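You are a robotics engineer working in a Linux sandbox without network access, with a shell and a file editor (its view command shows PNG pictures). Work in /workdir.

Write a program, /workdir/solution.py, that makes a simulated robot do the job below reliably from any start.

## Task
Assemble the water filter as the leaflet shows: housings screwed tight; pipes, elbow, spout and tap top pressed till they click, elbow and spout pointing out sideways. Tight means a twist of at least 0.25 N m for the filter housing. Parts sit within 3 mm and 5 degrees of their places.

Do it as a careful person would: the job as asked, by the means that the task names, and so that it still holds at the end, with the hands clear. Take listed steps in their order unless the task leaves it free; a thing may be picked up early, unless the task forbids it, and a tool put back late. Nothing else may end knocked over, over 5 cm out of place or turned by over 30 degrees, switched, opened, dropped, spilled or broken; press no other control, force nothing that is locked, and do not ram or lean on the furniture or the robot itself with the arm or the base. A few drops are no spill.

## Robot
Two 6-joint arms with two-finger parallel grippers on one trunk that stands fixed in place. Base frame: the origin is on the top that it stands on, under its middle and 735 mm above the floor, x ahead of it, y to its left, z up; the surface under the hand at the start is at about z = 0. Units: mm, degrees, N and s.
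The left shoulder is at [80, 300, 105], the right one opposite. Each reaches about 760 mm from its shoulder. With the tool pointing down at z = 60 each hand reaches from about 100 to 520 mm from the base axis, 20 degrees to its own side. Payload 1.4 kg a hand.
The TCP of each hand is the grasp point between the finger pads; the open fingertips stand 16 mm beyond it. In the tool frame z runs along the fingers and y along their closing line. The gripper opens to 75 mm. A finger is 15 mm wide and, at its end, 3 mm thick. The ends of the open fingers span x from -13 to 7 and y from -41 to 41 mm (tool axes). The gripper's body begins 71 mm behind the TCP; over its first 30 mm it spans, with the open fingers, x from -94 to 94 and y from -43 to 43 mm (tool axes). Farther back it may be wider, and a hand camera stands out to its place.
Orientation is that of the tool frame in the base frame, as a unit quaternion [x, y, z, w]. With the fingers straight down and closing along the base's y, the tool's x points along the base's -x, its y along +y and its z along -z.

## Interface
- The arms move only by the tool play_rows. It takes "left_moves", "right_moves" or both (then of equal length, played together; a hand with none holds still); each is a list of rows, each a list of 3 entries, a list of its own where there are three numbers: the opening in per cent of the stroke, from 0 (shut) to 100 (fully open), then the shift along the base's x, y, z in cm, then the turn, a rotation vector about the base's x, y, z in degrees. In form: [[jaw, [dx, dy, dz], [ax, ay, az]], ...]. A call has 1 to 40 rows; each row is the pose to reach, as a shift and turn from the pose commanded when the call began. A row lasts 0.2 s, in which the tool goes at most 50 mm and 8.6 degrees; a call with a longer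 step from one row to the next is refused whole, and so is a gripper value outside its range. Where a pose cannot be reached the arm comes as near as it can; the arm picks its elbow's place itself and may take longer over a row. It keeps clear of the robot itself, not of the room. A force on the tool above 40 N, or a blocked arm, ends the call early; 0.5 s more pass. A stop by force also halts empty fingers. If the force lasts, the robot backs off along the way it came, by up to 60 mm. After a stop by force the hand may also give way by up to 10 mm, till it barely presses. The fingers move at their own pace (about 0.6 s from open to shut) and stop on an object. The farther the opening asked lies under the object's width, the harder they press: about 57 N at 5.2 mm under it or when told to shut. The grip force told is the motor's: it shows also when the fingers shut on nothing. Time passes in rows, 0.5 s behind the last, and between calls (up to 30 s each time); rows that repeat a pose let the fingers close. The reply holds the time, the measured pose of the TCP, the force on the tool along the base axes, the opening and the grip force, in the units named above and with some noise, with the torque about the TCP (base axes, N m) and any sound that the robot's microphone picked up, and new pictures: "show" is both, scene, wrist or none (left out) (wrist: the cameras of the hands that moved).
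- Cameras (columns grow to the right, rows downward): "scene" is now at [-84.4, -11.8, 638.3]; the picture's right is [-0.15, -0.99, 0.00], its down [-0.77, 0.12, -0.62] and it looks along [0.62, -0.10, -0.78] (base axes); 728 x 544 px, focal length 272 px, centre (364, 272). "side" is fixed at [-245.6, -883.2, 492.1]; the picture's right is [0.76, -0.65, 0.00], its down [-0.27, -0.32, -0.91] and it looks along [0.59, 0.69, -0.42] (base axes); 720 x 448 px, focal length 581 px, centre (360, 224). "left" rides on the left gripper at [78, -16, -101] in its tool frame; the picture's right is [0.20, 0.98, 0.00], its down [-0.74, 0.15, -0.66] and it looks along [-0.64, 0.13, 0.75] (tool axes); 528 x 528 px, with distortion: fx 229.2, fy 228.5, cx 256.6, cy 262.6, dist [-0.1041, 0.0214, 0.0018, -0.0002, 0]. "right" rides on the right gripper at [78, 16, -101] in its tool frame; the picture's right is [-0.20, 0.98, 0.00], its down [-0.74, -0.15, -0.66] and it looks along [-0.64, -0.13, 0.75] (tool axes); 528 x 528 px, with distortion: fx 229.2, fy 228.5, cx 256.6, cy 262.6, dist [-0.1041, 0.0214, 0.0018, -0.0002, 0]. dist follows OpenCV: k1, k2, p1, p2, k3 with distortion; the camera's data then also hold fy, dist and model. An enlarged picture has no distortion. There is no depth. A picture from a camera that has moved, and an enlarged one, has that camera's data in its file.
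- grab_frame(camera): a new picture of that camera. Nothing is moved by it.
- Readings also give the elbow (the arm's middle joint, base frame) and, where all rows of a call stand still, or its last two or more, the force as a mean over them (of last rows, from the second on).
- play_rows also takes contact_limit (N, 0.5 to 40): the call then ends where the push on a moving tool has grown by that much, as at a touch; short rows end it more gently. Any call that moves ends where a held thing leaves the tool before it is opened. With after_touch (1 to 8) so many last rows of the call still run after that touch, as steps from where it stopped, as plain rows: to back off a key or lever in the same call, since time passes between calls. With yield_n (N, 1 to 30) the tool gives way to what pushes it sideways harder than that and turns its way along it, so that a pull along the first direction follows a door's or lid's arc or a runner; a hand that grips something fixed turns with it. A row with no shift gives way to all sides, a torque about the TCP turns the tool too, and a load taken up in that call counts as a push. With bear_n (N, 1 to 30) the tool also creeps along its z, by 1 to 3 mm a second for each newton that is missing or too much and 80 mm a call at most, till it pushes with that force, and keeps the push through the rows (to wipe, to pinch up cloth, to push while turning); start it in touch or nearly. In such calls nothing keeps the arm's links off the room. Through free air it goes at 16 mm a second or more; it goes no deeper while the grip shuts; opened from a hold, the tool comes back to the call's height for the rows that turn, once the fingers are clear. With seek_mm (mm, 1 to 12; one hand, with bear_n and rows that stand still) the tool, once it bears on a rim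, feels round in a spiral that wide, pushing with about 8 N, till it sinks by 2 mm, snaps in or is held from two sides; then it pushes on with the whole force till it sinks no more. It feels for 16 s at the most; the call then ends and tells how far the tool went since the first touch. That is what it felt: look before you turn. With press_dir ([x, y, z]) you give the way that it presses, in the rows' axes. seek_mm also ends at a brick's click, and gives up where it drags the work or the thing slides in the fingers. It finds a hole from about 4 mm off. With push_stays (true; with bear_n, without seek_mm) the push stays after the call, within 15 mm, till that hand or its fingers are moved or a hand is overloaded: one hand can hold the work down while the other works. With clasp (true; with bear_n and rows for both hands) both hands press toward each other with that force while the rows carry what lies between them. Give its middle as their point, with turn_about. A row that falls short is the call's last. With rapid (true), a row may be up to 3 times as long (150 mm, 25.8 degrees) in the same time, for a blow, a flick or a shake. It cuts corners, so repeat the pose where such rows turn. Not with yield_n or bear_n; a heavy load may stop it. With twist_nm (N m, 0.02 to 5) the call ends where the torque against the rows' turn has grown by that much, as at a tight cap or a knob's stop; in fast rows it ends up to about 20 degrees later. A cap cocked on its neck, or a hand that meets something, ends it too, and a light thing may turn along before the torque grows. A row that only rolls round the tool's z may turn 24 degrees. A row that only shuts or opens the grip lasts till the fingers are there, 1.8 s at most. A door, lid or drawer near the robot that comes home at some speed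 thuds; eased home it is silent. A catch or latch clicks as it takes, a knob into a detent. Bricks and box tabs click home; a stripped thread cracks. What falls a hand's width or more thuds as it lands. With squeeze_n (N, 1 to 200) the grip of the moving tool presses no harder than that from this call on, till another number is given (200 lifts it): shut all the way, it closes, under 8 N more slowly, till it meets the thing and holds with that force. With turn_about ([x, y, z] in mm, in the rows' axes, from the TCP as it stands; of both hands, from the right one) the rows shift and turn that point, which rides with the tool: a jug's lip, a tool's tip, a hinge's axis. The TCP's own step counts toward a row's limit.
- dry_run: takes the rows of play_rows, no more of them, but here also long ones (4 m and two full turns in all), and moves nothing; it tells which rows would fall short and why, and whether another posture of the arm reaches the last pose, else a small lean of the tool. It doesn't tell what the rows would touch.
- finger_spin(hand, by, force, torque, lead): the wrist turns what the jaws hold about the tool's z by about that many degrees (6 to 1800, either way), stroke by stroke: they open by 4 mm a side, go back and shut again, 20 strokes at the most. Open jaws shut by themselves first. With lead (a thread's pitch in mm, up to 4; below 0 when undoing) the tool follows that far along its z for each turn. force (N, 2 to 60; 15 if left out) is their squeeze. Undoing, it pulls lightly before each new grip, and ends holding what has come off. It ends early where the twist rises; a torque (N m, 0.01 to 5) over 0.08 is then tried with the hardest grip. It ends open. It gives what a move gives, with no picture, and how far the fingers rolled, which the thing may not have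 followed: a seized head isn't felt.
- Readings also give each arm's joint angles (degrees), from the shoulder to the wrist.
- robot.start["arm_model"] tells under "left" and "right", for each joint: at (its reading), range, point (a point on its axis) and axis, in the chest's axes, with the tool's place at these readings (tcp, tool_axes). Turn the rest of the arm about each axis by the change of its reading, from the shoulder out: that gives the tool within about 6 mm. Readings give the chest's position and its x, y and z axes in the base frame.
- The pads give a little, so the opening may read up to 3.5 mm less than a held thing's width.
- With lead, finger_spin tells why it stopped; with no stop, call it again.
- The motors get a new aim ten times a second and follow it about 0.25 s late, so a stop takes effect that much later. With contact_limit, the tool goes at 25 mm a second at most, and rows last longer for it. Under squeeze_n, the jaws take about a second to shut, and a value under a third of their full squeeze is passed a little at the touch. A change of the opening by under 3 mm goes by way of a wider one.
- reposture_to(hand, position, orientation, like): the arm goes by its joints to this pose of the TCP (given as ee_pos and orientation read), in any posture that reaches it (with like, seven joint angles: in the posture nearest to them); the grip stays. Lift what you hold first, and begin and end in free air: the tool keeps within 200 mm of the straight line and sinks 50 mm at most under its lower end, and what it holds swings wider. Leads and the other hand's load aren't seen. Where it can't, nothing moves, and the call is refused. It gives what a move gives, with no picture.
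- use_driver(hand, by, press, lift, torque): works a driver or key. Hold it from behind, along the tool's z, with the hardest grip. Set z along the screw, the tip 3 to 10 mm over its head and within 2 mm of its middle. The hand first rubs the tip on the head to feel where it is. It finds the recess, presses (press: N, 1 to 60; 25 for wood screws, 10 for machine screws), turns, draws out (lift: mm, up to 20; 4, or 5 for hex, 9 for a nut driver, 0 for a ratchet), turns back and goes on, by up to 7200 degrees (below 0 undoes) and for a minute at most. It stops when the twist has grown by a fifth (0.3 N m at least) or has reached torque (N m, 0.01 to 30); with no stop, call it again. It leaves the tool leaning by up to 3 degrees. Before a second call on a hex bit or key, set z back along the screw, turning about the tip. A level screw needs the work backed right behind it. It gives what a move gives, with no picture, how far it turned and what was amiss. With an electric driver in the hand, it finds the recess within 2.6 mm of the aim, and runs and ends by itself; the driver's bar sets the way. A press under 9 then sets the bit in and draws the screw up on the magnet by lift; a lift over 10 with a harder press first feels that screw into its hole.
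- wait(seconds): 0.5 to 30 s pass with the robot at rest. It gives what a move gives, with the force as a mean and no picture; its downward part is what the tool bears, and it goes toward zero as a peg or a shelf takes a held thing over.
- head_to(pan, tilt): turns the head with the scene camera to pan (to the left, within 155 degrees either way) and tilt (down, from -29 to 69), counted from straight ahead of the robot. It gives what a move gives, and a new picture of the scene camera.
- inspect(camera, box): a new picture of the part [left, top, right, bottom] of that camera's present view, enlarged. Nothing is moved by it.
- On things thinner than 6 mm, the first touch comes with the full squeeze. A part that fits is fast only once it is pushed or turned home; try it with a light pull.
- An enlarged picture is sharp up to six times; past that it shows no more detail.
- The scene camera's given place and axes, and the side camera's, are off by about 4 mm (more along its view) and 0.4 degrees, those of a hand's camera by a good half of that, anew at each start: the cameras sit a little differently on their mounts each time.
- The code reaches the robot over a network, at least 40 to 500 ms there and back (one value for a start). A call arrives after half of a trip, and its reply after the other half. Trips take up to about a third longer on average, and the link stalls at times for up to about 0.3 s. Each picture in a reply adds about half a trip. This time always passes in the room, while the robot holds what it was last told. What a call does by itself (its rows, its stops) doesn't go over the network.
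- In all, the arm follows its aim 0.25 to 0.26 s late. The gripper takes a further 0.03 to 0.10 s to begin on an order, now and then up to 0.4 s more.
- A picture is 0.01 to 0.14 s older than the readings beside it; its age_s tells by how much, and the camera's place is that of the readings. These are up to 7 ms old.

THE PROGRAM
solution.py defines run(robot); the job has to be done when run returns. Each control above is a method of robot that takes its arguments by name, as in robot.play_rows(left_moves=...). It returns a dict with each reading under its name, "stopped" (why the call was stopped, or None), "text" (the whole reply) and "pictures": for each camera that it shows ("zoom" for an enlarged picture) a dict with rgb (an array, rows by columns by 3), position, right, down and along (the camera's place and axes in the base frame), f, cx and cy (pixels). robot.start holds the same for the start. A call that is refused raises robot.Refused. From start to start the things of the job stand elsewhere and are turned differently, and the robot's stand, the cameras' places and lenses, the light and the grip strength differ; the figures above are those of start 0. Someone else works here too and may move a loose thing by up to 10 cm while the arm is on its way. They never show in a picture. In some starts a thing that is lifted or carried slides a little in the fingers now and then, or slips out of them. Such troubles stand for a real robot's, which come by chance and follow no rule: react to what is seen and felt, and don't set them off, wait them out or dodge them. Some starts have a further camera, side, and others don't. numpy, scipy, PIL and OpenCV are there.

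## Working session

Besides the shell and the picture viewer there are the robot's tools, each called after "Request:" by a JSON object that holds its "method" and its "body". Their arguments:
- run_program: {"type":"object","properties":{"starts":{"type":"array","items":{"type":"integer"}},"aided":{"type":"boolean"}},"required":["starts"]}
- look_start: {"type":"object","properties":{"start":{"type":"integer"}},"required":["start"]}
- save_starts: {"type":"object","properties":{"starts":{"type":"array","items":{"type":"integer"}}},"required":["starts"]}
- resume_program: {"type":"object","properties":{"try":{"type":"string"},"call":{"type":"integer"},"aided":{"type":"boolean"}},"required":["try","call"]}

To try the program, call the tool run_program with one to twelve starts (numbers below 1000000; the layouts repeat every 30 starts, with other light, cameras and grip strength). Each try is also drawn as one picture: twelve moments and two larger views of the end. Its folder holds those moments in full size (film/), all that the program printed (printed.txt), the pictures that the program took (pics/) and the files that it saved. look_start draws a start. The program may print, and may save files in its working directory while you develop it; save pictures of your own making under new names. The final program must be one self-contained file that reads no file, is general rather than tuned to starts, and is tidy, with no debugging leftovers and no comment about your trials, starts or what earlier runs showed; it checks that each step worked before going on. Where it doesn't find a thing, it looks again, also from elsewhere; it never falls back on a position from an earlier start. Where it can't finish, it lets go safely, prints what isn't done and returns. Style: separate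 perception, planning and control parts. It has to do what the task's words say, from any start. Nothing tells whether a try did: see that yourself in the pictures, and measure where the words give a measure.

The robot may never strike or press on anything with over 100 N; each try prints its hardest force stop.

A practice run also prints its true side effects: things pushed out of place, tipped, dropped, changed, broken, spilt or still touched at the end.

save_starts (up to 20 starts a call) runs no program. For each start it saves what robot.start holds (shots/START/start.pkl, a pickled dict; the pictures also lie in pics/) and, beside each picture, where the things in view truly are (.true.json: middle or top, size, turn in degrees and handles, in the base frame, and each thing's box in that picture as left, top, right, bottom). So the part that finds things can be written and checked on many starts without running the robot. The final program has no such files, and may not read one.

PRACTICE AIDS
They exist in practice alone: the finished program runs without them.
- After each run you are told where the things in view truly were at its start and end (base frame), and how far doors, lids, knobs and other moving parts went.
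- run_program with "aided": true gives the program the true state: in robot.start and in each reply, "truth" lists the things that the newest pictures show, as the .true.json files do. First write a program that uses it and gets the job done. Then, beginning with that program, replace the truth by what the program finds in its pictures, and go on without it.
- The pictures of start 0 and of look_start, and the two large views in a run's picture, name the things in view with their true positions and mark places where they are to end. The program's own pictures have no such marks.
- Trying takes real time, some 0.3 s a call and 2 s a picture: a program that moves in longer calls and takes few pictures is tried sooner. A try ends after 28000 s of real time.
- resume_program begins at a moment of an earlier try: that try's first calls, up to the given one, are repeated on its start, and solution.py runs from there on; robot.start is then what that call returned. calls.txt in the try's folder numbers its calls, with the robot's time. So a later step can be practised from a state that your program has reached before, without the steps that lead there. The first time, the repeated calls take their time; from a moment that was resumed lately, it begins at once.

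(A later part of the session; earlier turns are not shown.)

```bash
cd /workdir && ls && ls runs | tail -5 && wc -l solution.py src/*.py && cat exp/t5.py && cat exp/t2.py
```

```text
L
build.py
exp
mont.py
pics
runs
shots
solution.py
src
start0
v
016_start6
016_start7
017_start7
018_start10
018_start14
  3494 solution.py
    55 src/devlog.py
   184 src/s10_geometry.py
   224 src/s20_shapes.py
   250 src/s25_catalogue.py
   306 src/s30_vision.py
   468 src/s40_finding.py
   135 src/s50_calibration.py
   482 src/s60_grasps.py
   119 src/s65_paths.py
   213 src/s70_arm.py
   301 src/s80_eyes.py
   494 src/s85_hands.py
   250 src/s90_job.py
  6975 total
import ctypes, fcntl, random, traceback
ctypes.CDLL('libc.so.6').mallopt(-3, 1 << 20)
_survey = Eyes.survey
def _locked(self, *a, **k):
    files = [open(f'/tmp/survey{i}.lock', 'w') for i in range(4)]
    for f in files:
        try: fcntl.flock(f, fcntl.LOCK_EX | fcntl.LOCK_NB); break
        except OSError: pass
    else: fcntl.flock(random.choice(files), fcntl.LOCK_EX)
    try: return _survey(self, *a, **k)
    finally: [f.close() for f in files]
Eyes.survey = _locked
def things(tap):
    t = tap.truth
    if t is None: return []
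    if isinstance(t, dict): t = t.get('things', None) or sum([v['things'] if isinstance(v, dict) else v for v in t.values() if isinstance(v, (dict, list))], [])
    return [e for e in t if isinstance(e, dict) and 'centre' in e]
def verdict(job, tap):
    seen = {}
    for x in (-130, 0, 135):
        job.eyes.scene_zoom(apply(job.world.base, np.array(list(itertools.product((x - 45, x + 45), (-70, 60), (0, 110))))))
        seen.update({(e['name'], tuple(e['centre'])): e for e in things(tap)})
    base = [e for e in seen.values() if e['name'] == 'filter base']
    if not base: return log('no truth', str(tap.truth)[:300])
    B = pose(position=base[0]['centre']) @ turn(2, base[0]['yaw'] * DEG)
    log('TRUTH base', base[0]['centre'], base[0]['yaw'], base[0]['tilt'], '|', ' | '.join(f"{e['name'].split()[-1][:5]} {apply(inverse(B), np.array(e['centre'])).round().astype(int).tolist()} y{wrap((e['yaw'] - base[0]['yaw']) * DEG) / DEG:.0f} t{e['tilt']}" for e in sorted(seen.values(), key=lambda e: e['name']) if e is not base[0]))
def run(robot):
    tap = Tap(robot); job = Job(tap); job.begin(52.0)
    steps(job, tap, ORDER)
def steps(job, tap, order):
    failed, t0 = [], tap.time
    for k in order:
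        kind, place = STEPS[k]
        log("STEP", k, kind.name, now()); checkpoint(job, globals())
        tap.deadline = min(tap.time + (520 if kind in (HOUSING, ELBOW, SPOUT) or k == 0 else 300), t0 + 2500)
        try: done = job.fit(kind, place)
        except TimeoutError: done = False
        except Exception: done = False; log(traceback.format_exc())
        if not done:
            failed.append(k); log("FAILED", k); tap.deadline = tap.time + 90
            try: job.leave()
            except Exception: log(traceback.format_exc()); break
            if len(failed) > 2 or tap.time > t0 + 2500: break
    tap.deadline = 1e9
    job.leave(); verdict(job, tap)
    log("END", now()); print('failed', failed, 'last', k)


def cross_both(self, view, by_head, by_hand):
    kind, T, free, first = self.held.kind, self.held_pose(), self.arms[other(self.holder.hand)], None
    same_side = lambda eye: ramp(angle_between(eye - T[:3, 3], view.eye - T[:3, 3]), 50 * DEG, 18 * DEG)
    for second in self.witnesses(kind, T, same_side, True, [free] * by_hand):
        grip = self.eyes.sight_held_twice(self.holder, [view, second], kind, self.grip)
        first = grip if first is None else first
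    if first is not None: self.grip = first
Hands.cross_check = cross_both
_pr = Job.points_right
def pr(self, part):
    out = _pr(self, part)
    for view in self.hands.witnesses(part.kind, part.T, lambda eye: ramp(unit(eye - part.middle)[2], 0.95, 0.6), False, [self.hands.nearest_arm(part.middle)]): self.eyes.turned_by(view, part)
    return out
Job.points_right = pr
ORDER=range(18)
import ctypes, fcntl, random, traceback
ctypes.CDLL('libc.so.6').mallopt(-3, 1 << 20)
_survey = Eyes.survey
def _locked(self, *a, **k):
    files = [open(f'/tmp/survey{i}.lock', 'w') for i in range(4)]
    for f in files:
        try: fcntl.flock(f, fcntl.LOCK_EX | fcntl.LOCK_NB); break
        except OSError: pass
    else: fcntl.flock(random.choice(files), fcntl.LOCK_EX)
    try: return _survey(self, *a, **k)
    finally: [f.close() for f in files]
Eyes.survey = _locked
def things(tap):
    t = tap.truth
    if t is None: return []
    if isinstance(t, dict): t = t.get('things', None) or sum([v['things'] if isinstance(v, dict) else v for v in t.values() if isinstance(v, (dict, list))], [])
    return [e for e in t if isinstance(e, dict) and 'centre' in e]
def verdict(job, tap):
    seen = {}
    for x in (-130, 0, 135):
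        job.eyes.scene_zoom(apply(job.world.base, np.array(list(itertools.product((x - 45, x + 45), (-70, 60), (0, 110))))))
        seen.update({(e['name'], tuple(e['centre'])): e for e in things(tap)})
    base = [e for e in seen.values() if e['name'] == 'filter base']
    if not base: return log('no truth', str(tap.truth)[:300])
    B = pose(position=base[0]['centre']) @ turn(2, base[0]['yaw'] * DEG)
    log('TRUTH base', base[0]['centre'], base[0]['yaw'], base[0]['tilt'], '|', ' | '.join(f"{e['name'].split()[-1][:5]} {apply(inverse(B), np.array(e['centre'])).round().astype(int).tolist()} y{wrap((e['yaw'] - base[0]['yaw']) * DEG) / DEG:.0f} t{e['tilt']}" for e in sorted(seen.values(), key=lambda e: e['name']) if e is not base[0]))
def run(robot):
    tap = Tap(robot); job = Job(tap); job.begin(52.0)
    steps(job, tap, ORDER)
def steps(job, tap, order):
    failed, t0 = [], tap.time
    for k in order:
        kind, place = STEPS[k]
        log("STEP", k, kind.name, now()); checkpoint(job, globals())
        tap.deadline = min(tap.time + (520 if kind in (HOUSING, ELBOW, SPOUT) or k == 0 else 300), t0 + 2500)
        try: done = job.fit(kind, place)
        except TimeoutError: done = False
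        except Exception: done = False; log(traceback.format_exc())
        if not done:
            failed.append(k); log("FAILED", k); tap.deadline = tap.time + 90
            try: job.leave()
            except Exception: log(traceback.format_exc()); break
            if len(failed) > 2 or tap.time > t0 + 2500: break
    tap.deadline = 1e9
    job.leave(); verdict(job, tap)
    log("END", now()); print('failed', failed, 'last', k)
ORDER=range(18)
```

```bash
cd /workdir && cat src/s85_hands.py
```

```text
from s80_eyes import *  #DEV

# ======================================================================================
# CONTROL, THE SKILLS: moving about, taking, seating, pressing and screwing.
# ======================================================================================

# Where a part is tried, one try after the other: millimetres away from the hand's camera, and across.
TRIES = [(0.0, 0.0)] * 3 + [(1.6, 0.0), (-1.6, 0.0), (0.0, 1.4), (0.0, -1.4)]


class Misfit(Trouble):
    """A part does not go into its place the way it is held."""


class Hands:
    """Both arms at work. One part at most is held: held is the part, grip its pose in the camera's frame,
    place where it is being seated, in the frame of the base or else of the board's holders."""

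    def __init__(self, robot):
        self.calibration, self.random = Calibration(), np.random.default_rng(0)
        self.arms = {hand: Arm(robot, hand, self.calibration) for hand in HANDS}
        self.eyes = Eyes(robot, self.arms, self.calibration)
        self.sightings = dict.fromkeys(HANDS, 0)
        self.held = self.holder = self.grip = self.width = self.back = self.place = self.on_base = self.slack = None

    @property
    def world(self):
        return self.eyes.world

    # ---- moving about ----

    def pathfinder(self, arm, opening=None):
        load = apply(self.grip_in_tool(), self.held.kind.hull) if arm is self.holder else np.zeros((0, 3))
        opening = arm.width if opening is None else max(opening, arm.width)
        carried = [] if self.holder in (None, arm) else [self.held.kind.body.moved(self.held_pose())]
        return Pathfinder(Surroundings(self.world, self.arms, arm.hand, more=carried), opening, load, self.random)

    def go_to_any(self, arm, postures, opening=None):
        """Moves an arm through free air to the first of some postures that has a free way. Returns whether any has."""
        pathfinder = self.pathfinder(arm, opening)
        path = next(filter(None, (pathfinder.path(arm.q, q) for q in postures[:4])), None)
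        if path is not None:
            arm.travel(path, opening)
        return path is not None

    def go(self, arm, q, opening=None):
        self.make_way(arm)
        if not self.go_to_any(arm, [q], opening):
            raise Trouble(f"there is no free way for the {arm.hand} arm")

    def make_way(self, arm):
        self.park(self.arms[other(arm.hand)])

    def park(self, arm):
        if np.abs(arm.q - PARKED).max() > 4 * DEG:
            if not self.go_to_any(arm, [PARKED]):
                arm.slide(lifted(arm.tool, 30.0 * EZ))
                if not self.go_to_any(arm, [PARKED]):
                    raise Trouble(f"there is no free way back for the {arm.hand} arm")
            arm.synchronise(PARKED)

    def rise(self):
        """From the starting posture to the parked one, before anything is known of the table."""
        for arm in self.arms.values():
            raised = arm.q.copy()
            raised[1] = -15 * DEG
            arm.travel([raised, PARKED])
            arm.synchronise(PARKED)

    def view_base(self, arm):
        """Looks at the base from the posture that teaches the most about it and about the arm."""
        world, hand = self.world, arm.hand
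        self.make_way(arm)
        aim = apply(world.base, np.array([self.random.uniform(-60, 60), 0.0, 20.0]))
        distances = (270, 360) if self.sightings[hand] < 2 else (220, 330)
        postures = self.pathfinder(arm).viewpoints(aim, distances, world.screens(base=False), 40.0)[0][:30]
        costs = [np.linalg.slogdet(self.calibration.expect(hand, (q, np.zeros(6)), aim)[1])[1] + 1.5 * np.abs(q - arm.q).max()
                 for q in postures]
        self.sightings[hand] += 1
        if self.go_to_any(arm, postures[np.argsort(costs)]) and not self.eyes.sight_base(arm, self.eyes.wrist_view(arm)):
            self.sightings[hand] -= 0.75
            raise Trouble("the base is not where it was")

    def calibrate(self, arm):
        """Gets an arm ready for work: the other one out of its way, and its own errors known."""
        self.make_way(arm)
        while not self.is_calibrated(arm):
            self.view_base(arm)

    def is_calibrated(self, arm):
        return self.sightings[arm.hand] >= 6

    def nearest_arm(self, point):
        return min(self.arms.values(), key=lambda arm: norm(ARM_FOOT[arm.hand] - point) - 150.0 * self.is_calibrated(arm))

    def view_from_elsewhere(self, arm, part, earlier):
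        """Brings the hand's camera to where it sees a part from another side than from some earlier places.
        Returns whether there is such a place."""
        self.calibrate(arm)
        for distances in ((130 + 0.6 * part.kind.shape.reach, 220), (190, 330)):
            postures, eyes = self.pathfinder(arm).viewpoints(part.middle, distances, self.world.screens([part]), 30.0)
            novelty = np.min([angle_between(eyes - part.middle, eye - part.middle) for eye in earlier], 0)
            costs = 0.3 * np.abs(postures - arm.q).max(1) - np.minimum(novelty, 50 * DEG)
            if self.go_to_any(arm, postures[np.argsort(costs)]):
                return True
        return False

    def examine(self, arm, part, at_hand=False):
        """Looks at a loose part from close by, and from further sides till it shows clearly. at_hand: the first look
        is from where the hand is. Returns whether the part is there; if not, it is struck off."""
        eyes, looks = [arm.eye], []
        for count in range(3):
            if (count or not at_hand) and not self.view_from_elsewhere(arm, part, eyes):
                break
            eyes.append(arm.eye)
            looks += filter(None, [self.eyes.sight_part(arm, part)])
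            if looks and (looks[-1][0] > 0.95 or sum(not clarity for clarity, _ in looks) == 2):
                break
        clarity, T = max(looks, key=lambda look: look[0], default=(1.0 - part.doubt, part.T))
        log("   examined", part.kind.name, [c for c, _ in looks], "moved", apply(T, part.kind.shape.middle) - part.middle, part.kind.apart(T, part.T)[1] / DEG)  #DEV
        if clarity < 0.95 and 2 * sum(not clarity for clarity, _ in looks) > len(looks):
            self.world.refute(part)
            return False
        part.T, part.doubt = T, CLEAR if clarity > 0.95 else UNCLEAR
        return True

    def witnesses(self, kind, T, penalty, by_head, arms):
        """Enlarged views of a part at a socket, aligned with that socket: from the head, then from some free arms.
        penalty: for a camera's place, by how much it is the wrong one; from 1 on it is of no use."""
        world, eyes = self.world, self.eyes
        middle, radius = apply(T, 0.8 * kind.shape.middle), max(80.0, kind.shape.reach + 30.0)
        holder = eyes.close_screens(self.holder) if self.holder else []
        screens = holder + world.screens([part for part in world.standing() if part.kind is kind])
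        cost = lambda eye: penalty(eye) + hidden_cost(kind, T, eye, screens)
        aligned = lambda view: eyes.align(view, world.over_base(T[:3, 3]), T[:3, 3], [kind.shape.opaque.moved(T).grown(2.0)])
        log("   head cost", cost(eyes.head.eye))  #DEV
        if by_head and cost(eyes.head.eye) < 0.7:
            view = eyes.scene_zoom(middle + 0.7 * radius * np.array(list(itertools.product((-1, 1), repeat=3))))
            view.screens = holder or view.screens
            if aligned(view):
                yield view
        for arm in filter(self.is_calibrated, arms):
            postures, places = self.pathfinder(arm).viewpoints(middle, (radius + 130.0, 420.0), [], 25.0)
            costs = np.array([cost(eye) for eye in places[:50]])
            order = np.argsort(costs + 0.12 * np.abs(postures[:50] - arm.q).max(1))
            log("   hand costs", np.sort(costs)[:4])  #DEV
            if self.go_to_any(arm, postures[order[costs[order] < 1.0]]):
                view = eyes.wrist_view(arm, middle, radius)
                view.screens = eyes.finger_screens(arm) + holder
                self.park(arm)
                if aligned(view):
                    yield view

    def verify(self, kinds):
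        """Examines the faint sightings of some kinds."""
        for part in self.world.loose():
            if part.doubt == UNCHECKED and part.kind in kinds:
                self.examine(self.nearest_arm(part.middle), part)

    def search(self, survey, kinds, found):
        """Looks with the hands' cameras where the head sees badly, till parts of some kinds are found."""
        self.verify(kinds)
        while not found() and survey.worth_while():
            aim = survey.next_aim()
            arm = self.nearest_arm(aim)
            self.calibrate(arm)
            postures, eyes = self.pathfinder(arm).viewpoints(aim, (200, 300), [], 50.0)
            if self.go_to_any(arm, postures[survey.best_eyes(aim, eyes[:25])]):
                view = self.eyes.wrist_view(arm, aim, 170.0)
                survey.seen(view)
                known = list(self.world.parts)
                Finder([view], self.world, survey.on_base).add_missing()
                for part in self.world.loose():
                    part.doubt = part.doubt if part in known else UNCHECKED
                log("  search", aim, "missing", [k.name for k in missing_parts(self.world, CLEAR)], show("search", view, [Outline(view, p.kind.shape, p.T, self.world.screens([p]), 6) for p in self.world.loose()]), now())  #DEV
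                self.verify(kinds)

    # ---- taking and leaving ----

    def grip_in_tool(self):
        return self.calibration.mount(self.holder.hand) @ self.grip

    def held_pose(self):
        return self.holder.camera_frame @ self.grip

    def tool_for(self, T):
        """The tool's pose that brings the held part to T."""
        return T @ inverse(self.grip_in_tool())

    def holding(self):
        return self.holder.hand, inverse(self.grip_in_tool()), self.width, self.back

    def approach(self, part, leg, place):
        """Looks at the part from close by and plans anew, till the hand stands before the grasp of the plan."""
        for _ in range(4):
            arm = self.arms[leg.hand]
            self.calibrate(arm)
            stand_off = leg.source @ leg.T @ shift(z=-leg.back)
            log("  leg", leg.hand, leg.cost, "final" if leg.final else "stop", "tilt", round(angle_between(stand_off[:3, 2], -EZ) / DEG), ">", round(angle_between((leg.target @ leg.T)[:3, 2], -EZ) / DEG), "w", leg.width, "at", part.middle, now())  #DEV
            with self.shunning(leg.source @ leg.T):
                self.go(arm, arm.joints_for(stand_off), float(opening_for(leg.width)))
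            before = arm.q
            if not self.examine(arm, part, at_hand=True):
                raise Trouble(f"the {part.kind.name} is not where it was")
            routers = (Router(self.world, self.arms, part, place, favour=(arm.hand, before), slack=leg.slack + more) for more in (0.0, 1.5))
            leg = next(filter(None, (router.best() for router in routers)), None)
            if leg is None:
                raise Trouble(f"the {part.kind.name} cannot be brought to its place")
            blind = np.abs(arm.q - before).max() > 1.0 * DEG
            if leg.hand == arm.hand and (blind or row_load(arm.tool, leg.source @ leg.T @ shift(z=-leg.back)) < 2.2):
                break
        return leg

    @contextlib.contextmanager
    def shunning(self, tool):
        """If what is done within goes wrong, later plans keep away from this pose of the tool."""
        try:
            yield
        except Trouble:
            self.world.shunned.append(tool)
            raise

    def reach(self, arm, grasp, back, opening):
        """Puts the open fingers round a thing."""
        grasp, brushing = Surroundings(self.world, self.arms, arm.hand).above_floor(grasp, opening)
        stand_off = grasp @ shift(z=-back)
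        if row_load(arm.tool, stand_off) > 0.3 or abs(opening - arm.opening) > 2.0:
            self.go(arm, arm.joints_for(stand_off), opening)
        miss = arm.home_in(grasp, -back * grasp[:3, 2], not brushing)
        if 1.8 < norm(miss[:3]) < 7.0 and not brushing:
            miss = arm.glide(grasp, -10.0 * grasp[:3, 2])
        if norm(miss[:2]) > 4.5 or abs(miss[2]) > (7.0 if brushing else 4.5):
            arm.slide(stand_off)
            raise Trouble("the fingers met something on their way")

    def close(self, arm, width, back):
        """Shuts the fingers on a thing of a known width."""
        opening = arm.opening
        arm.grip(0.0)
        log("   gripped", arm.width, "of", width)  #DEV
        if not -4.5 < arm.width - width < 3.0:
            arm.grip(opening)
            arm.slide(arm.tool @ shift(z=-back))
            raise Trouble("the fingers did not close on the part")

    def pick(self, part, leg):
        arm = self.arms[leg.hand]
        part.misses += 1
        with self.shunning(leg.source @ leg.T):
            self.reach(arm, leg.source @ leg.T, leg.back, float(opening_for(leg.width)))
            self.close(arm, leg.width, leg.back)
            grip = inverse(arm.tool) @ leg.source
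            grip[1, 3] = inverse(leg.T)[1, 3]
            self.held, self.holder, self.width, self.back, part.held = part, arm, leg.width, leg.back, True
            self.grip, arm.heard = inverse(self.calibration.mount(arm.hand)) @ grip, []
            arm.slide(lifted(arm.tool, leg.lift), 90.0)
            self.look_at_held(FRESH_GRIP)
        part.misses, part.doubt = 0, CLEAR

    def check_held(self):
        """Gives the held part up for lost if the fingers have shut on nothing."""
        if self.held is not None and self.holder.width < 0.4 * self.width:
            log("  LOST", self.held.kind.name, self.holder.width)  #DEV
            self.world.parts.remove(self.held)
            self.held = self.holder = self.place = None
        return self.held is not None

    def look_at_held(self, looseness, radius=None):
        arm, kind = self.holder, self.held.kind
        if not self.check_held():
            raise Trouble(f"the {kind.name} has slipped out of the fingers")
        centre = apply(self.held_pose(), kind.shape.middle * (0.5 if radius else 1.0))
        view = self.eyes.wrist_view(arm, centre, radius or kind.shape.reach + 20.0)
        grip = self.eyes.sight_held(arm, view, kind, self.grip, looseness)
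        if grip is None:
            raise Trouble(f"the {kind.name} is not to be seen in the fingers")
        self.grip = grip
        return view

    def seems_held(self, looseness):
        """Looks at the held part. Returns whether it was seen."""
        with contextlib.suppress(Trouble):
            return self.look_at_held(looseness) is not None
        return False

    def let_go(self):
        arm, part = self.holder, self.held
        snapped = part.place is not None and part.kind.finish == "click"
        if snapped:
            self.push(3.0, 0.0)
        else:
            arm.relax()
        part.T = self.held_pose()
        part.T = self.world.settled(part) if part.place is None else self.world.base @ part.place
        self.held, self.holder, self.place, part.held = None, None, None, False
        arm.grip(float(opening_for(self.width)))
        arm.slide(arm.tool @ shift(z=-self.back), 90.0)
        if snapped and not arm.clicked():
            part.place = None
            raise Trouble(f"the {part.kind.name} has come loose again")

    def put_down(self, leg):
        arm = self.holder
        self.go(arm, arm.joints_for(self.tool_for(lifted(leg.target, leg.rise))))
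        if not self.seems_held(FRESH_GRIP) and self.held is None:
            raise Trouble("the part has slipped out of the fingers")
        around = Surroundings(self.world, self.arms, arm.hand)
        arm.home_in(around.above_floor(self.tool_for(leg.target), opening_for(self.width))[0], 0.7 * leg.rise, False)
        self.let_go()

    # ---- seating ----

    @property
    def fixture(self):
        return self.world.fixture(self.on_base)

    def offset(self):
        """Where the held part's mouth is, from its place and in the fixture's axes."""
        return apply(inverse(self.fixture), self.held_pose()[:3, 3]) - self.place[:3, 3]

    def over_place(self, height, aside=np.zeros(3)):
        return self.tool_for(self.fixture @ lifted(self.place, aside + height * EZ))

    def hover(self, height, run_up, aside=np.zeros(3)):
        """Brings the held part exactly over its place."""
        for _ in range(3):
            if norm(self.holder.glide(self.over_place(height, aside), run_up * EZ)[:3]) < 3.0:
                return
        raise Trouble(f"the {self.held.kind.name} does not come to stand over its place")

    def cross_check(self, view, by_head, by_hand):
        """One camera tells distances poorly: fits the held part again, with a second view besides the hand's own."""
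        kind, T, free = self.held.kind, self.held_pose(), self.arms[other(self.holder.hand)]
        same_side = lambda eye: ramp(angle_between(eye - T[:3, 3], view.eye - T[:3, 3]), 50 * DEG, 18 * DEG)
        for second in self.witnesses(kind, T, same_side, by_head, [free] * by_hand):
            grip = self.eyes.sight_held_twice(self.holder, [view, second], kind, self.grip)
            if grip is not None:
                self.grip = grip
                return

    def look_at_place(self, looseness):
        """Sees the held part and its place in one picture, which it returns."""
        world, kind = self.world, self.held.kind
        view = self.look_at_held(looseness, 85.0)
        screens = [kind.shape.opaque.moved(self.held_pose())]
        if not self.eyes.sight_fixture(self.holder, view, self.on_base, screens):
            raise Trouble(f"the place for the {kind.name} is not to be seen")
        for below in world.standing() if kind is GUIDE else ():
            if below.kind in CARTRIDGES and below.place is not None and norm((below.place - self.place)[:2, 3]) < 5.0:
                share, T = self.eyes.sight_near(view, below, (1.2, 1.2, 0.6), 0.5, screens=screens)
                top = apply(inverse(world.base) @ T, 90.5 * EZ)
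                log("   support", share, top - below.place[:3, 3], show("support", view, [Outline(view, below.kind.shape, T, screens)]))  #DEV
                if share > 0.3:
                    self.place = pose(self.place[:3, :3], top)
        log("  at", self.offset())  #DEV
        around = Surroundings(world, self.arms, self.holder.hand, slack=max(3.0, self.slack + 1.0))
        tools = np.array([self.over_place(height) for height in (0.0 if kind.finish == "click" else kind.drop, kind.entry + 13.0)])
        if around.solve(tools)[1].min() < 2.0 * DEG or around.hand_gaps(tools, self.width).min() < -0.5:
            raise Trouble(f"the {kind.name} has moved in the fingers")
        return view

    def seat(self, leg):
        """Lowers the held part into a place; at the end of its route, a part that clicks is pressed home."""
        arm, kind = self.holder, self.held.kind
        upright = kind.twins[-1] if leg.target[2, 2] < 0 else np.eye(4)
        self.on_base, self.slack = self.world.over_base(leg.target[:3, 3]), leg.slack
        self.place, self.grip = inverse(self.fixture) @ leg.target @ upright, self.grip @ upright
        # A spare socket may stand higher than the part's own.
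        entry = kind.entry + (3.0 if self.on_base and not leg.final else 0.0)
        self.go(arm, arm.joints_for(self.over_place(kind.hover + entry - kind.entry)))
        self.look_at_place(FRESH_GRIP)
        if kind is HOUSING:
            self.hover(kind.hover - 3.0, 5.0)
            arm.slide(self.over_place(entry + 14.0))
        away = unit((self.place[:3, 3] - apply(inverse(self.fixture), arm.eye)) * (1.0, 1.0, 0.0))
        for count, (beyond, across) in enumerate(TRIES):
            aside = beyond * away + across * np.cross(EZ, away)
            self.hover(entry + 5.0, 8.0, aside)
            view = self.look_at_place(KNOWN_GRIP)
            self.cross_check(view, by_head=count == 1 or (kind.finish == "click" and count != 2),
                             by_hand=count in (1, 2) or (leg.final and kind in POINTERS))
            arm.glide(self.over_place(kind.entry - 3.5, aside), (entry - kind.entry + 9.0) * EZ, free=False)
            self.calibration.loosen_base((0.7, 0.7, 0.2), (0.1, 0.1, 0.2))
            log("  entered", self.offset(), "of", kind.entry)  #DEV
            for _ in range(2):
                astray = (aside - self.offset()) * (1.0, 1.0, 0.0)
                if self.offset()[2] > kind.entry - 2.5 and norm(astray) < 4.0:
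                    self.push(3.5, 1.0, astray)
            entered = self.offset()[2] < kind.entry - 2.5 and norm(self.offset()[:2]) < 6.0
            if entered and (self.press() if leg.final and kind.finish == "click" else self.sink()):
                return
            self.withdraw(entry + 11.0)
        raise Misfit(f"the {kind.name} does not go in")

    def withdraw(self, height):
        """Takes the held part straight up to a height over its place."""
        self.holder.relax()
        self.holder.slide(lifted(self.holder.tool, (height - self.offset()[2]) * self.fixture[:3, 2]))

    def lower(self, height):
        if self.offset()[2] > height + 1.5:
            self.holder.slide(lifted(self.holder.tool, (height - self.offset()[2]) * self.fixture[:3, 2]), 25.0)
            log("  down", self.offset())  #DEV

    def push(self, force, depth, aside=np.zeros(3)):
        """Pushes the held part down with a force, following it by a depth, and sideways by a small shift.
        Returns how far it sank."""
        down, aside = -self.fixture[:3, 2], self.fixture[:3, :3] @ aside
        load, step = force * down + aside * min(1.0, 1.5 / (norm(aside) + 1e-9)), depth * down + aside
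        step = self.holder.bear(np.r_[load, 0, 0, 0], self.held_pose()[:3, 3], np.r_[step, 0, 0, 0])
        log("  push", force, self.offset(), "read", np.array(self.holder.reply[self.holder.hand + "_wrist_force"]), self.holder.width)  #DEV
        return step[:3] @ down

    def sink(self):
        """Takes a part that has entered its place as far down as it goes easily. Returns whether that is far enough."""
        kind = self.held.kind
        self.lower({HOUSING: kind.drop - 2.0, GUIDE: 1.0}.get(kind, kind.drop - 0.5 if kind.finish else 0.0))
        for _ in range(8):
            if self.offset()[2] < kind.drop + (-1.0 if kind is HOUSING else 1.0) or self.push(5.0, 1.5) < 0.5:
                break
        return self.offset()[2] < kind.drop + 1.0

    def press(self):
        """Presses a part that has entered its place. Returns whether it clicked."""
        self.lower(1.0)
        for force in (5.0, 9.0, 14.0, 20.0, 26.0):
            if not self.holder.clicked():
                self.push(force, np.clip(self.offset()[2], 0.5, 2.0))
        return self.holder.clicked()

    # ---- screwing ----

    def screw(self, part):
        """Turns a housing clockwise, stroke by stroke, till it is tight."""
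        stroke = Stroke(self.world, self.arms, part)
        if stroke.cost >= NEVER:
            raise Trouble("no hand can turn the housing")
        arm = self.arms[stroke.hand]
        log("  stroke", stroke.hand, stroke.cost, stroke.angle / DEG, "tilt", angle_between(stroke.T[:3, 2], -EZ) / DEG, "z", stroke.T[2, 3])  #DEV
        self.calibrate(arm)
        self.go(arm, arm.joints_for(part.T @ stroke.T @ shift(z=-stroke.back)), FULL_OPENING)
        if not self.eyes.sight_base(arm, self.eyes.wrist_view(arm, part.middle, 110.0)):
            raise Trouble("the base is not where it was")
        frame, full = part.T, THREAD_TURNS * 2 * math.pi
        with self.shunning(frame @ stroke.T):
            self.reach(arm, frame @ stroke.T, stroke.back, FULL_OPENING)
            firm = False
            while not firm and part.wound < 1.4 * full:
                self.close(arm, stroke.width, stroke.back)
                start = arm.tool
                firm, angle = self.wind(arm, frame, stroke.angle, full - part.wound)
                part.wound += angle
                frame = recentred(frame, start, arm.tool)
                log("  wound", part.wound / DEG, firm, "axis", frame[:3, 3] - part.T[:3, 3], now())  #DEV
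                arm.grip(FULL_OPENING)
                arm.follow(frame @ turn(2, np.linspace(-angle, 0.0, 3 + int(abs(angle) / (7 * DEG)))[1:]) @ stroke.T)
            self.calibration.loosen_base((3.0, 3.0, 0.3), (0.2, 0.2, 1.5))
            part.finished = firm and part.wound > 0.85 * full
            arm.slide(frame @ stroke.T @ shift(z=-stroke.back), 90.0)
            if not firm:
                part.place, part.wound = None, 0.0
            if not part.finished:
                raise Trouble("the housing jams before it is down" if firm else "the housing does not take the thread")
        self.view_base(arm)

    def wind(self, arm, frame, stroke, to_go):
        """Turns the gripped housing piece by piece, each from where the hand has truly got to, so as not to drag
        the base. to_go: the turn after which it should grow tight. Returns whether it is firm, and the turn made."""
        start, point, axis = arm.tool, apply(frame, 100.0 * EZ), frame[:3, 2]
        turned = lambda: -difference(arm.tool, start)[3:] @ axis
        for _ in range(20):
            before = turned()
            piece = min(stroke - before, np.clip(to_go - before - 10 * DEG, 14 * DEG, 42 * DEG))
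            if piece < 4 * DEG:
                break
            angles = np.linspace(0.0, piece, 5 + int(piece / (14 * DEG)))[1:]
            moves = frame @ turn(2, -angles) @ shift(z=-THREAD_PITCH * angles / (2 * math.pi)) @ inverse(frame)
            try:
                arm.follow(moves @ arm.tool, twist_nm=0.3)
                resisted = turned() < before + piece - 1.5 * DEG
                log("   turn", turned() / DEG, "lag", (before + piece - turned()) / DEG, np.array(arm.reply[arm.hand + "_ft_torque"]), arm.width)  #DEV
            except Stopped:
                resisted = True
            if resisted and self.stands_twist(arm, point, axis):
                return True, turned()
        return False, turned()

    def stands_twist(self, arm, point, axis):
        """Twists the gripped housing ever harder, to over twice what tight means. Returns whether it holds."""
        for twist in (0.3, 0.45, 0.6):
            step = arm.bear(np.r_[0, 0, 0, -twist * axis], point, np.r_[0, 0, 0, -0.3 * DEG * axis])
            log("   twist", twist, step[:3], step[3:] / DEG, np.array(arm.reply[arm.hand + "_ft_torque"]), arm.width)  #DEV
        arm.relax()
        return -step[3:] @ axis < 1.6 * DEG
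```

```bash
cd /workdir && cat src/s90_job.py
```

```text
from s85_hands import *  #DEV

# ======================================================================================
# CONTROL, THE JOB: the leaflet's steps one after the other, and what to do when one goes wrong.
# ======================================================================================

TROUBLES_PER_STEP = 14
MOVES_PER_STEP = 40
LONGEST_JOB = 4500.0
HEAD_TILTS = (52.0, 45.0, 59.0)


class Job:
    def __init__(self, robot):
        self.hands = Hands(robot)
        self.arms, self.eyes = self.hands.arms, self.hands.eyes
        self.robot = robot
        self.failed_seatings, self.trouble, self.last_stop, self.searched = 0, None, None, False

    @property
    def world(self):
        return self.eyes.world

    def begin(self, head_tilt):
        self.hands.rise()
        self.eyes.survey(self.eyes.first_survey(head_tilt))
        for arm in self.arms.values():
            self.attempt(self.hands.calibrate, arm)
        all_found = lambda: not missing_parts(self.world, CLEAR)
        self.attempt(self.hands.search, Survey(self.world, self.eyes.head, False), [kind for kind, _ in STEPS], all_found)
        return True

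    def attempt(self, action, *arguments):
        """Returns what the action returns, or None after trouble."""
        try:
            return action(*arguments)
        except (Trouble, self.robot.Refused) as trouble:
            log(" TROUBLE", trouble, now())  #DEV
            self.trouble = trouble
            return None

    def look_round(self):
        for arm in self.arms.values():
            self.hands.park(arm)
        self.eyes.survey(on_base=True)

    # ---- choosing what to carry ----

    def find(self, kind):
        """Searches till a loose part of a kind is seen clearly. Once the whole table has been searched, one that
        shows faintly even from close by will do."""
        world, hands = self.world, self.hands
        found = lambda: world.loose(kind, CLEAR)
        for part in world.loose(kind):
            if part.doubt != CLEAR and part.misses > 1:
                world.refute(part)
        if not found():
            hands.verify([kind])
        for _ in range(2):
            if not found() and not (self.searched and world.loose(kind)):
                self.look_round()
                hands.search(Survey(world, self.eyes.head, True), [kind], found)
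                self.searched = True
            if world.loose(kind):
                return
            world.refuted = [entry for entry in world.refuted if entry[0] is not kind]
            world.parts = [part for part in world.parts if part.doubt == CLEAR]
        raise Trouble(f"no {kind.name} is to be found")

    def cheapest(self, choices, slack):
        """Of some parts with their goals, the one that is easiest to carry, with its goal and its first leg."""
        routes = [(part, goal, Router(self.world, self.arms, part, goal, slack=slack).best()) for part, goal in choices]
        return min((route for route in routes if route[2] is not None), default=None,
                   key=lambda route: route[2].cost + 8.0 * route[0].doubt + 4.0 * route[0].misses)

    def unburdened(self, route, slack):
        """A part that is hard to see or to take is first freed of what lies against it."""
        part = route[0]
        if part.doubt == UNCLEAR or part.misses > 1:
            freeing = self.cheapest([(near, None) for near in self.world.touching(part)], slack)
            if freeing is not None:
                part.doubt, part.misses = min(part.doubt, UNCHECKED), 0
                return freeing
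        return route

    def choose(self, kind, target):
        """The part to carry next, where to (None: out of the way), and the first leg. The margins are cut only
        as far as need be."""
        world = self.world
        intruders = world.intruders(kind, target)
        if not intruders:
            self.find(kind)
        choices = [(part, target if part.kind is kind else None) for part in intruders[:1] or world.loose(kind)]
        for slack in (0.0, 2.0, 4.0):
            route = self.cheapest(choices, slack)
            if route is not None:
                return self.unburdened(route, slack)
            for blocker in (blocker for choice in choices if slack for blocker in blockers(world, self.arms, *choice, slack)):
                route = self.cheapest([(blocker, None)], 0.0) or self.cheapest([(blocker, None)], slack)
                log("  blocker", blocker.kind.name, blocker.middle, slack, route is not None)  #DEV
                if route is not None:
                    return route
        world.shunned = []
        for part, _ in choices:
            self.hands.examine(self.hands.nearest_arm(part.middle), part)
        raise Trouble(f"there is no way to bring the {kind.name} to its place")

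    def onward(self, goal):
        """The next leg for the part in the hand, as it truly lies in the fingers."""
        hands, legs = self.hands, []
        router = lambda goal, slack: Router(self.world, self.arms, hands.held, goal, hands.holding(), slack=slack)
        for slack in (1.5, 3.0, 4.5):
            legs += filter(None, [router(goal, slack).best()])
            if legs and (legs[-1].final or goal is None):
                return legs[-1]
        if legs or goal is not None:
            return legs[0] if legs else self.onward(None)
        leg = router(None, 1.5).set_down_anyhow(hands.holder.hand)
        log("  anyhow", leg and leg.cost)  #DEV
        if leg is None:
            raise Trouble(f"there is nowhere to put the {hands.held.kind.name}")
        return leg

    # ---- one step of the leaflet ----

    def carry(self, kind, place):
        """Carries a part one leg nearer to the place."""
        hands, world = self.hands, self.world
        if hands.held is None:
            part, goal, leg = self.choose(kind, world.base @ place)
            if self.last_stop is not None and goal is not None and leg.cost > self.last_stop.cost - 2.0:
                world.shunned.append(self.last_stop.target @ self.last_stop.T)
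            self.last_stop, self.failed_seatings = None, 0
            hands.pick(part, hands.approach(part, leg, goal))
        else:
            seen = hands.seems_held(SLIPPED_GRIP)
            goal = place if seen and hands.held.kind is kind and self.failed_seatings < 2 else None
        if not hands.check_held():
            raise Trouble(f"the {kind.name} has slipped out of the fingers")
        part, leg = hands.held, self.onward(None if goal is None else world.base @ place)
        log("  onward", leg.cost, "final" if leg.final else "stop", leg.target[:3, 3], leg.target[2, :3])  #DEV
        self.failed_seatings += 1
        self.last_stop = None if leg.final or goal is None else leg
        with hands.shunning(leg.target @ leg.T):
            if not leg.seated:
                return hands.put_down(leg)
            hands.seat(leg)
        if leg.final:
            part.place = pose(hands.place[:3, :3], place[:3, 3])
        hands.let_go()

    def confirm(self, part):
        """Looks whether a part sits in its place, from a second side if need be. If not, it counts as loose again."""
        arm = min(self.arms.values(), key=lambda arm: norm(arm.tool[:3, 3] - part.middle))
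        self.hands.calibration.loosen_base((1.5, 1.5, 0.3), (0.2, 0.2, 0.5))
        if part.kind.finish == "click":
            well, seen = self.points_right(part) if part.kind in POINTERS else (True, None)
        else:
            well, seen = self.eyes.sits_well(arm, part) if norm(arm.tool[:3, 3] - part.middle) < 200.0 else (False, None)
            if not well and self.hands.view_from_elsewhere(arm, part, [arm.eye]):
                well, seen = self.eyes.sits_well(arm, part)
        part.finished = well
        if not well:
            part.place = None
            if seen is None:
                self.world.parts.remove(part)
            else:
                part.T = seen
            raise Trouble(f"the {part.kind.name} does not sit in its place")

    def points_right(self, part):
        """Whether a part that has clicked points where it should, unless two looks from above deny it; and its pose."""
        hands, angles = self.hands, []
        from_low = lambda eye: ramp(unit(eye - part.middle)[2], 0.9, 0.5)
        for arm in self.arms.values():
            hands.park(arm)
        for view in hands.witnesses(part.kind, part.T, from_low, True, [hands.nearest_arm(part.middle)] * 2):
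            angles += [angle for angle in [self.eyes.turned_by(view, part)] if angle is not None]
            if len(angles) == 2 or (angles and abs(angles[0]) < 3.0 * DEG):
                break
        astray = len(angles) == 2 and abs(np.mean(angles)) > 5.0 * DEG and np.ptp(angles) < abs(np.mean(angles))
        return not astray, part.T @ turn(2, np.mean(angles or 0.0))

    def occupant(self, kind, place):
        return next((part for part in self.world.parts if part.kind is kind and part.place is not None
                     and norm(part.place[:3, 3] - place[:3, 3]) < 5.0), None)

    def advance(self, kind, place):
        """Does the next thing that a step needs."""
        part = self.occupant(kind, place)
        if part is None:
            self.carry(kind, place)
        elif kind is HOUSING:
            self.hands.screw(part)
        else:
            self.confirm(part)
        return True

    def recover(self):
        """After trouble: gets the hands clear, and takes stock."""
        hands = self.hands
        for arm in self.arms.values():
            arm.synchronise()
        if hands.check_held() and hands.place is not None:
            if hands.holder.clicked():
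                hands.held.place = hands.place
                hands.let_go()
            elif norm(hands.offset()[:2]) < 15.0 and hands.offset()[2] < hands.held.kind.hover:
                hands.withdraw(hands.held.kind.hover)
        hands.place = None
        self.failed_seatings += isinstance(self.trouble, Misfit)
        self.look_round()
        return True

    def fit(self, kind, place):
        """Does one step of the leaflet. Returns whether it is done."""
        troubles, self.world.shunned, self.last_stop, self.searched = 0, [], None, False
        for _ in range(MOVES_PER_STEP):
            if not self.attempt(self.advance, kind, place):
                troubles += 1
                self.attempt(self.recover)
            part = self.occupant(kind, place)
            if part is not None and part.finished:
                return True
            if troubles == TROUBLES_PER_STEP or max(arm.time for arm in self.arms.values()) > LONGEST_JOB:
                break
        return False

    def leave(self):
        """Puts down what is held, and takes both hands out of the way."""
        hands = self.hands
        for _ in range(3):
            if hands.check_held():
                self.attempt(lambda: hands.put_down(self.onward(None)))
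        if hands.held is not None:
            self.attempt(hands.let_go)
        for arm in self.arms.values():
            self.attempt(hands.park, arm)


def run(robot):
    job, left = Job(robot), list(STEPS)
    if any(job.attempt(job.begin, tilt) for tilt in HEAD_TILTS):
        while left and job.fit(*left[0]):
            left.pop(0)
        job.leave()
    if left:
        print(f"Stopped because {job.trouble}. Not fitted: " + ", ".join(kind.name for kind, _ in left))
    else:
        print("The water filter is assembled.")
```

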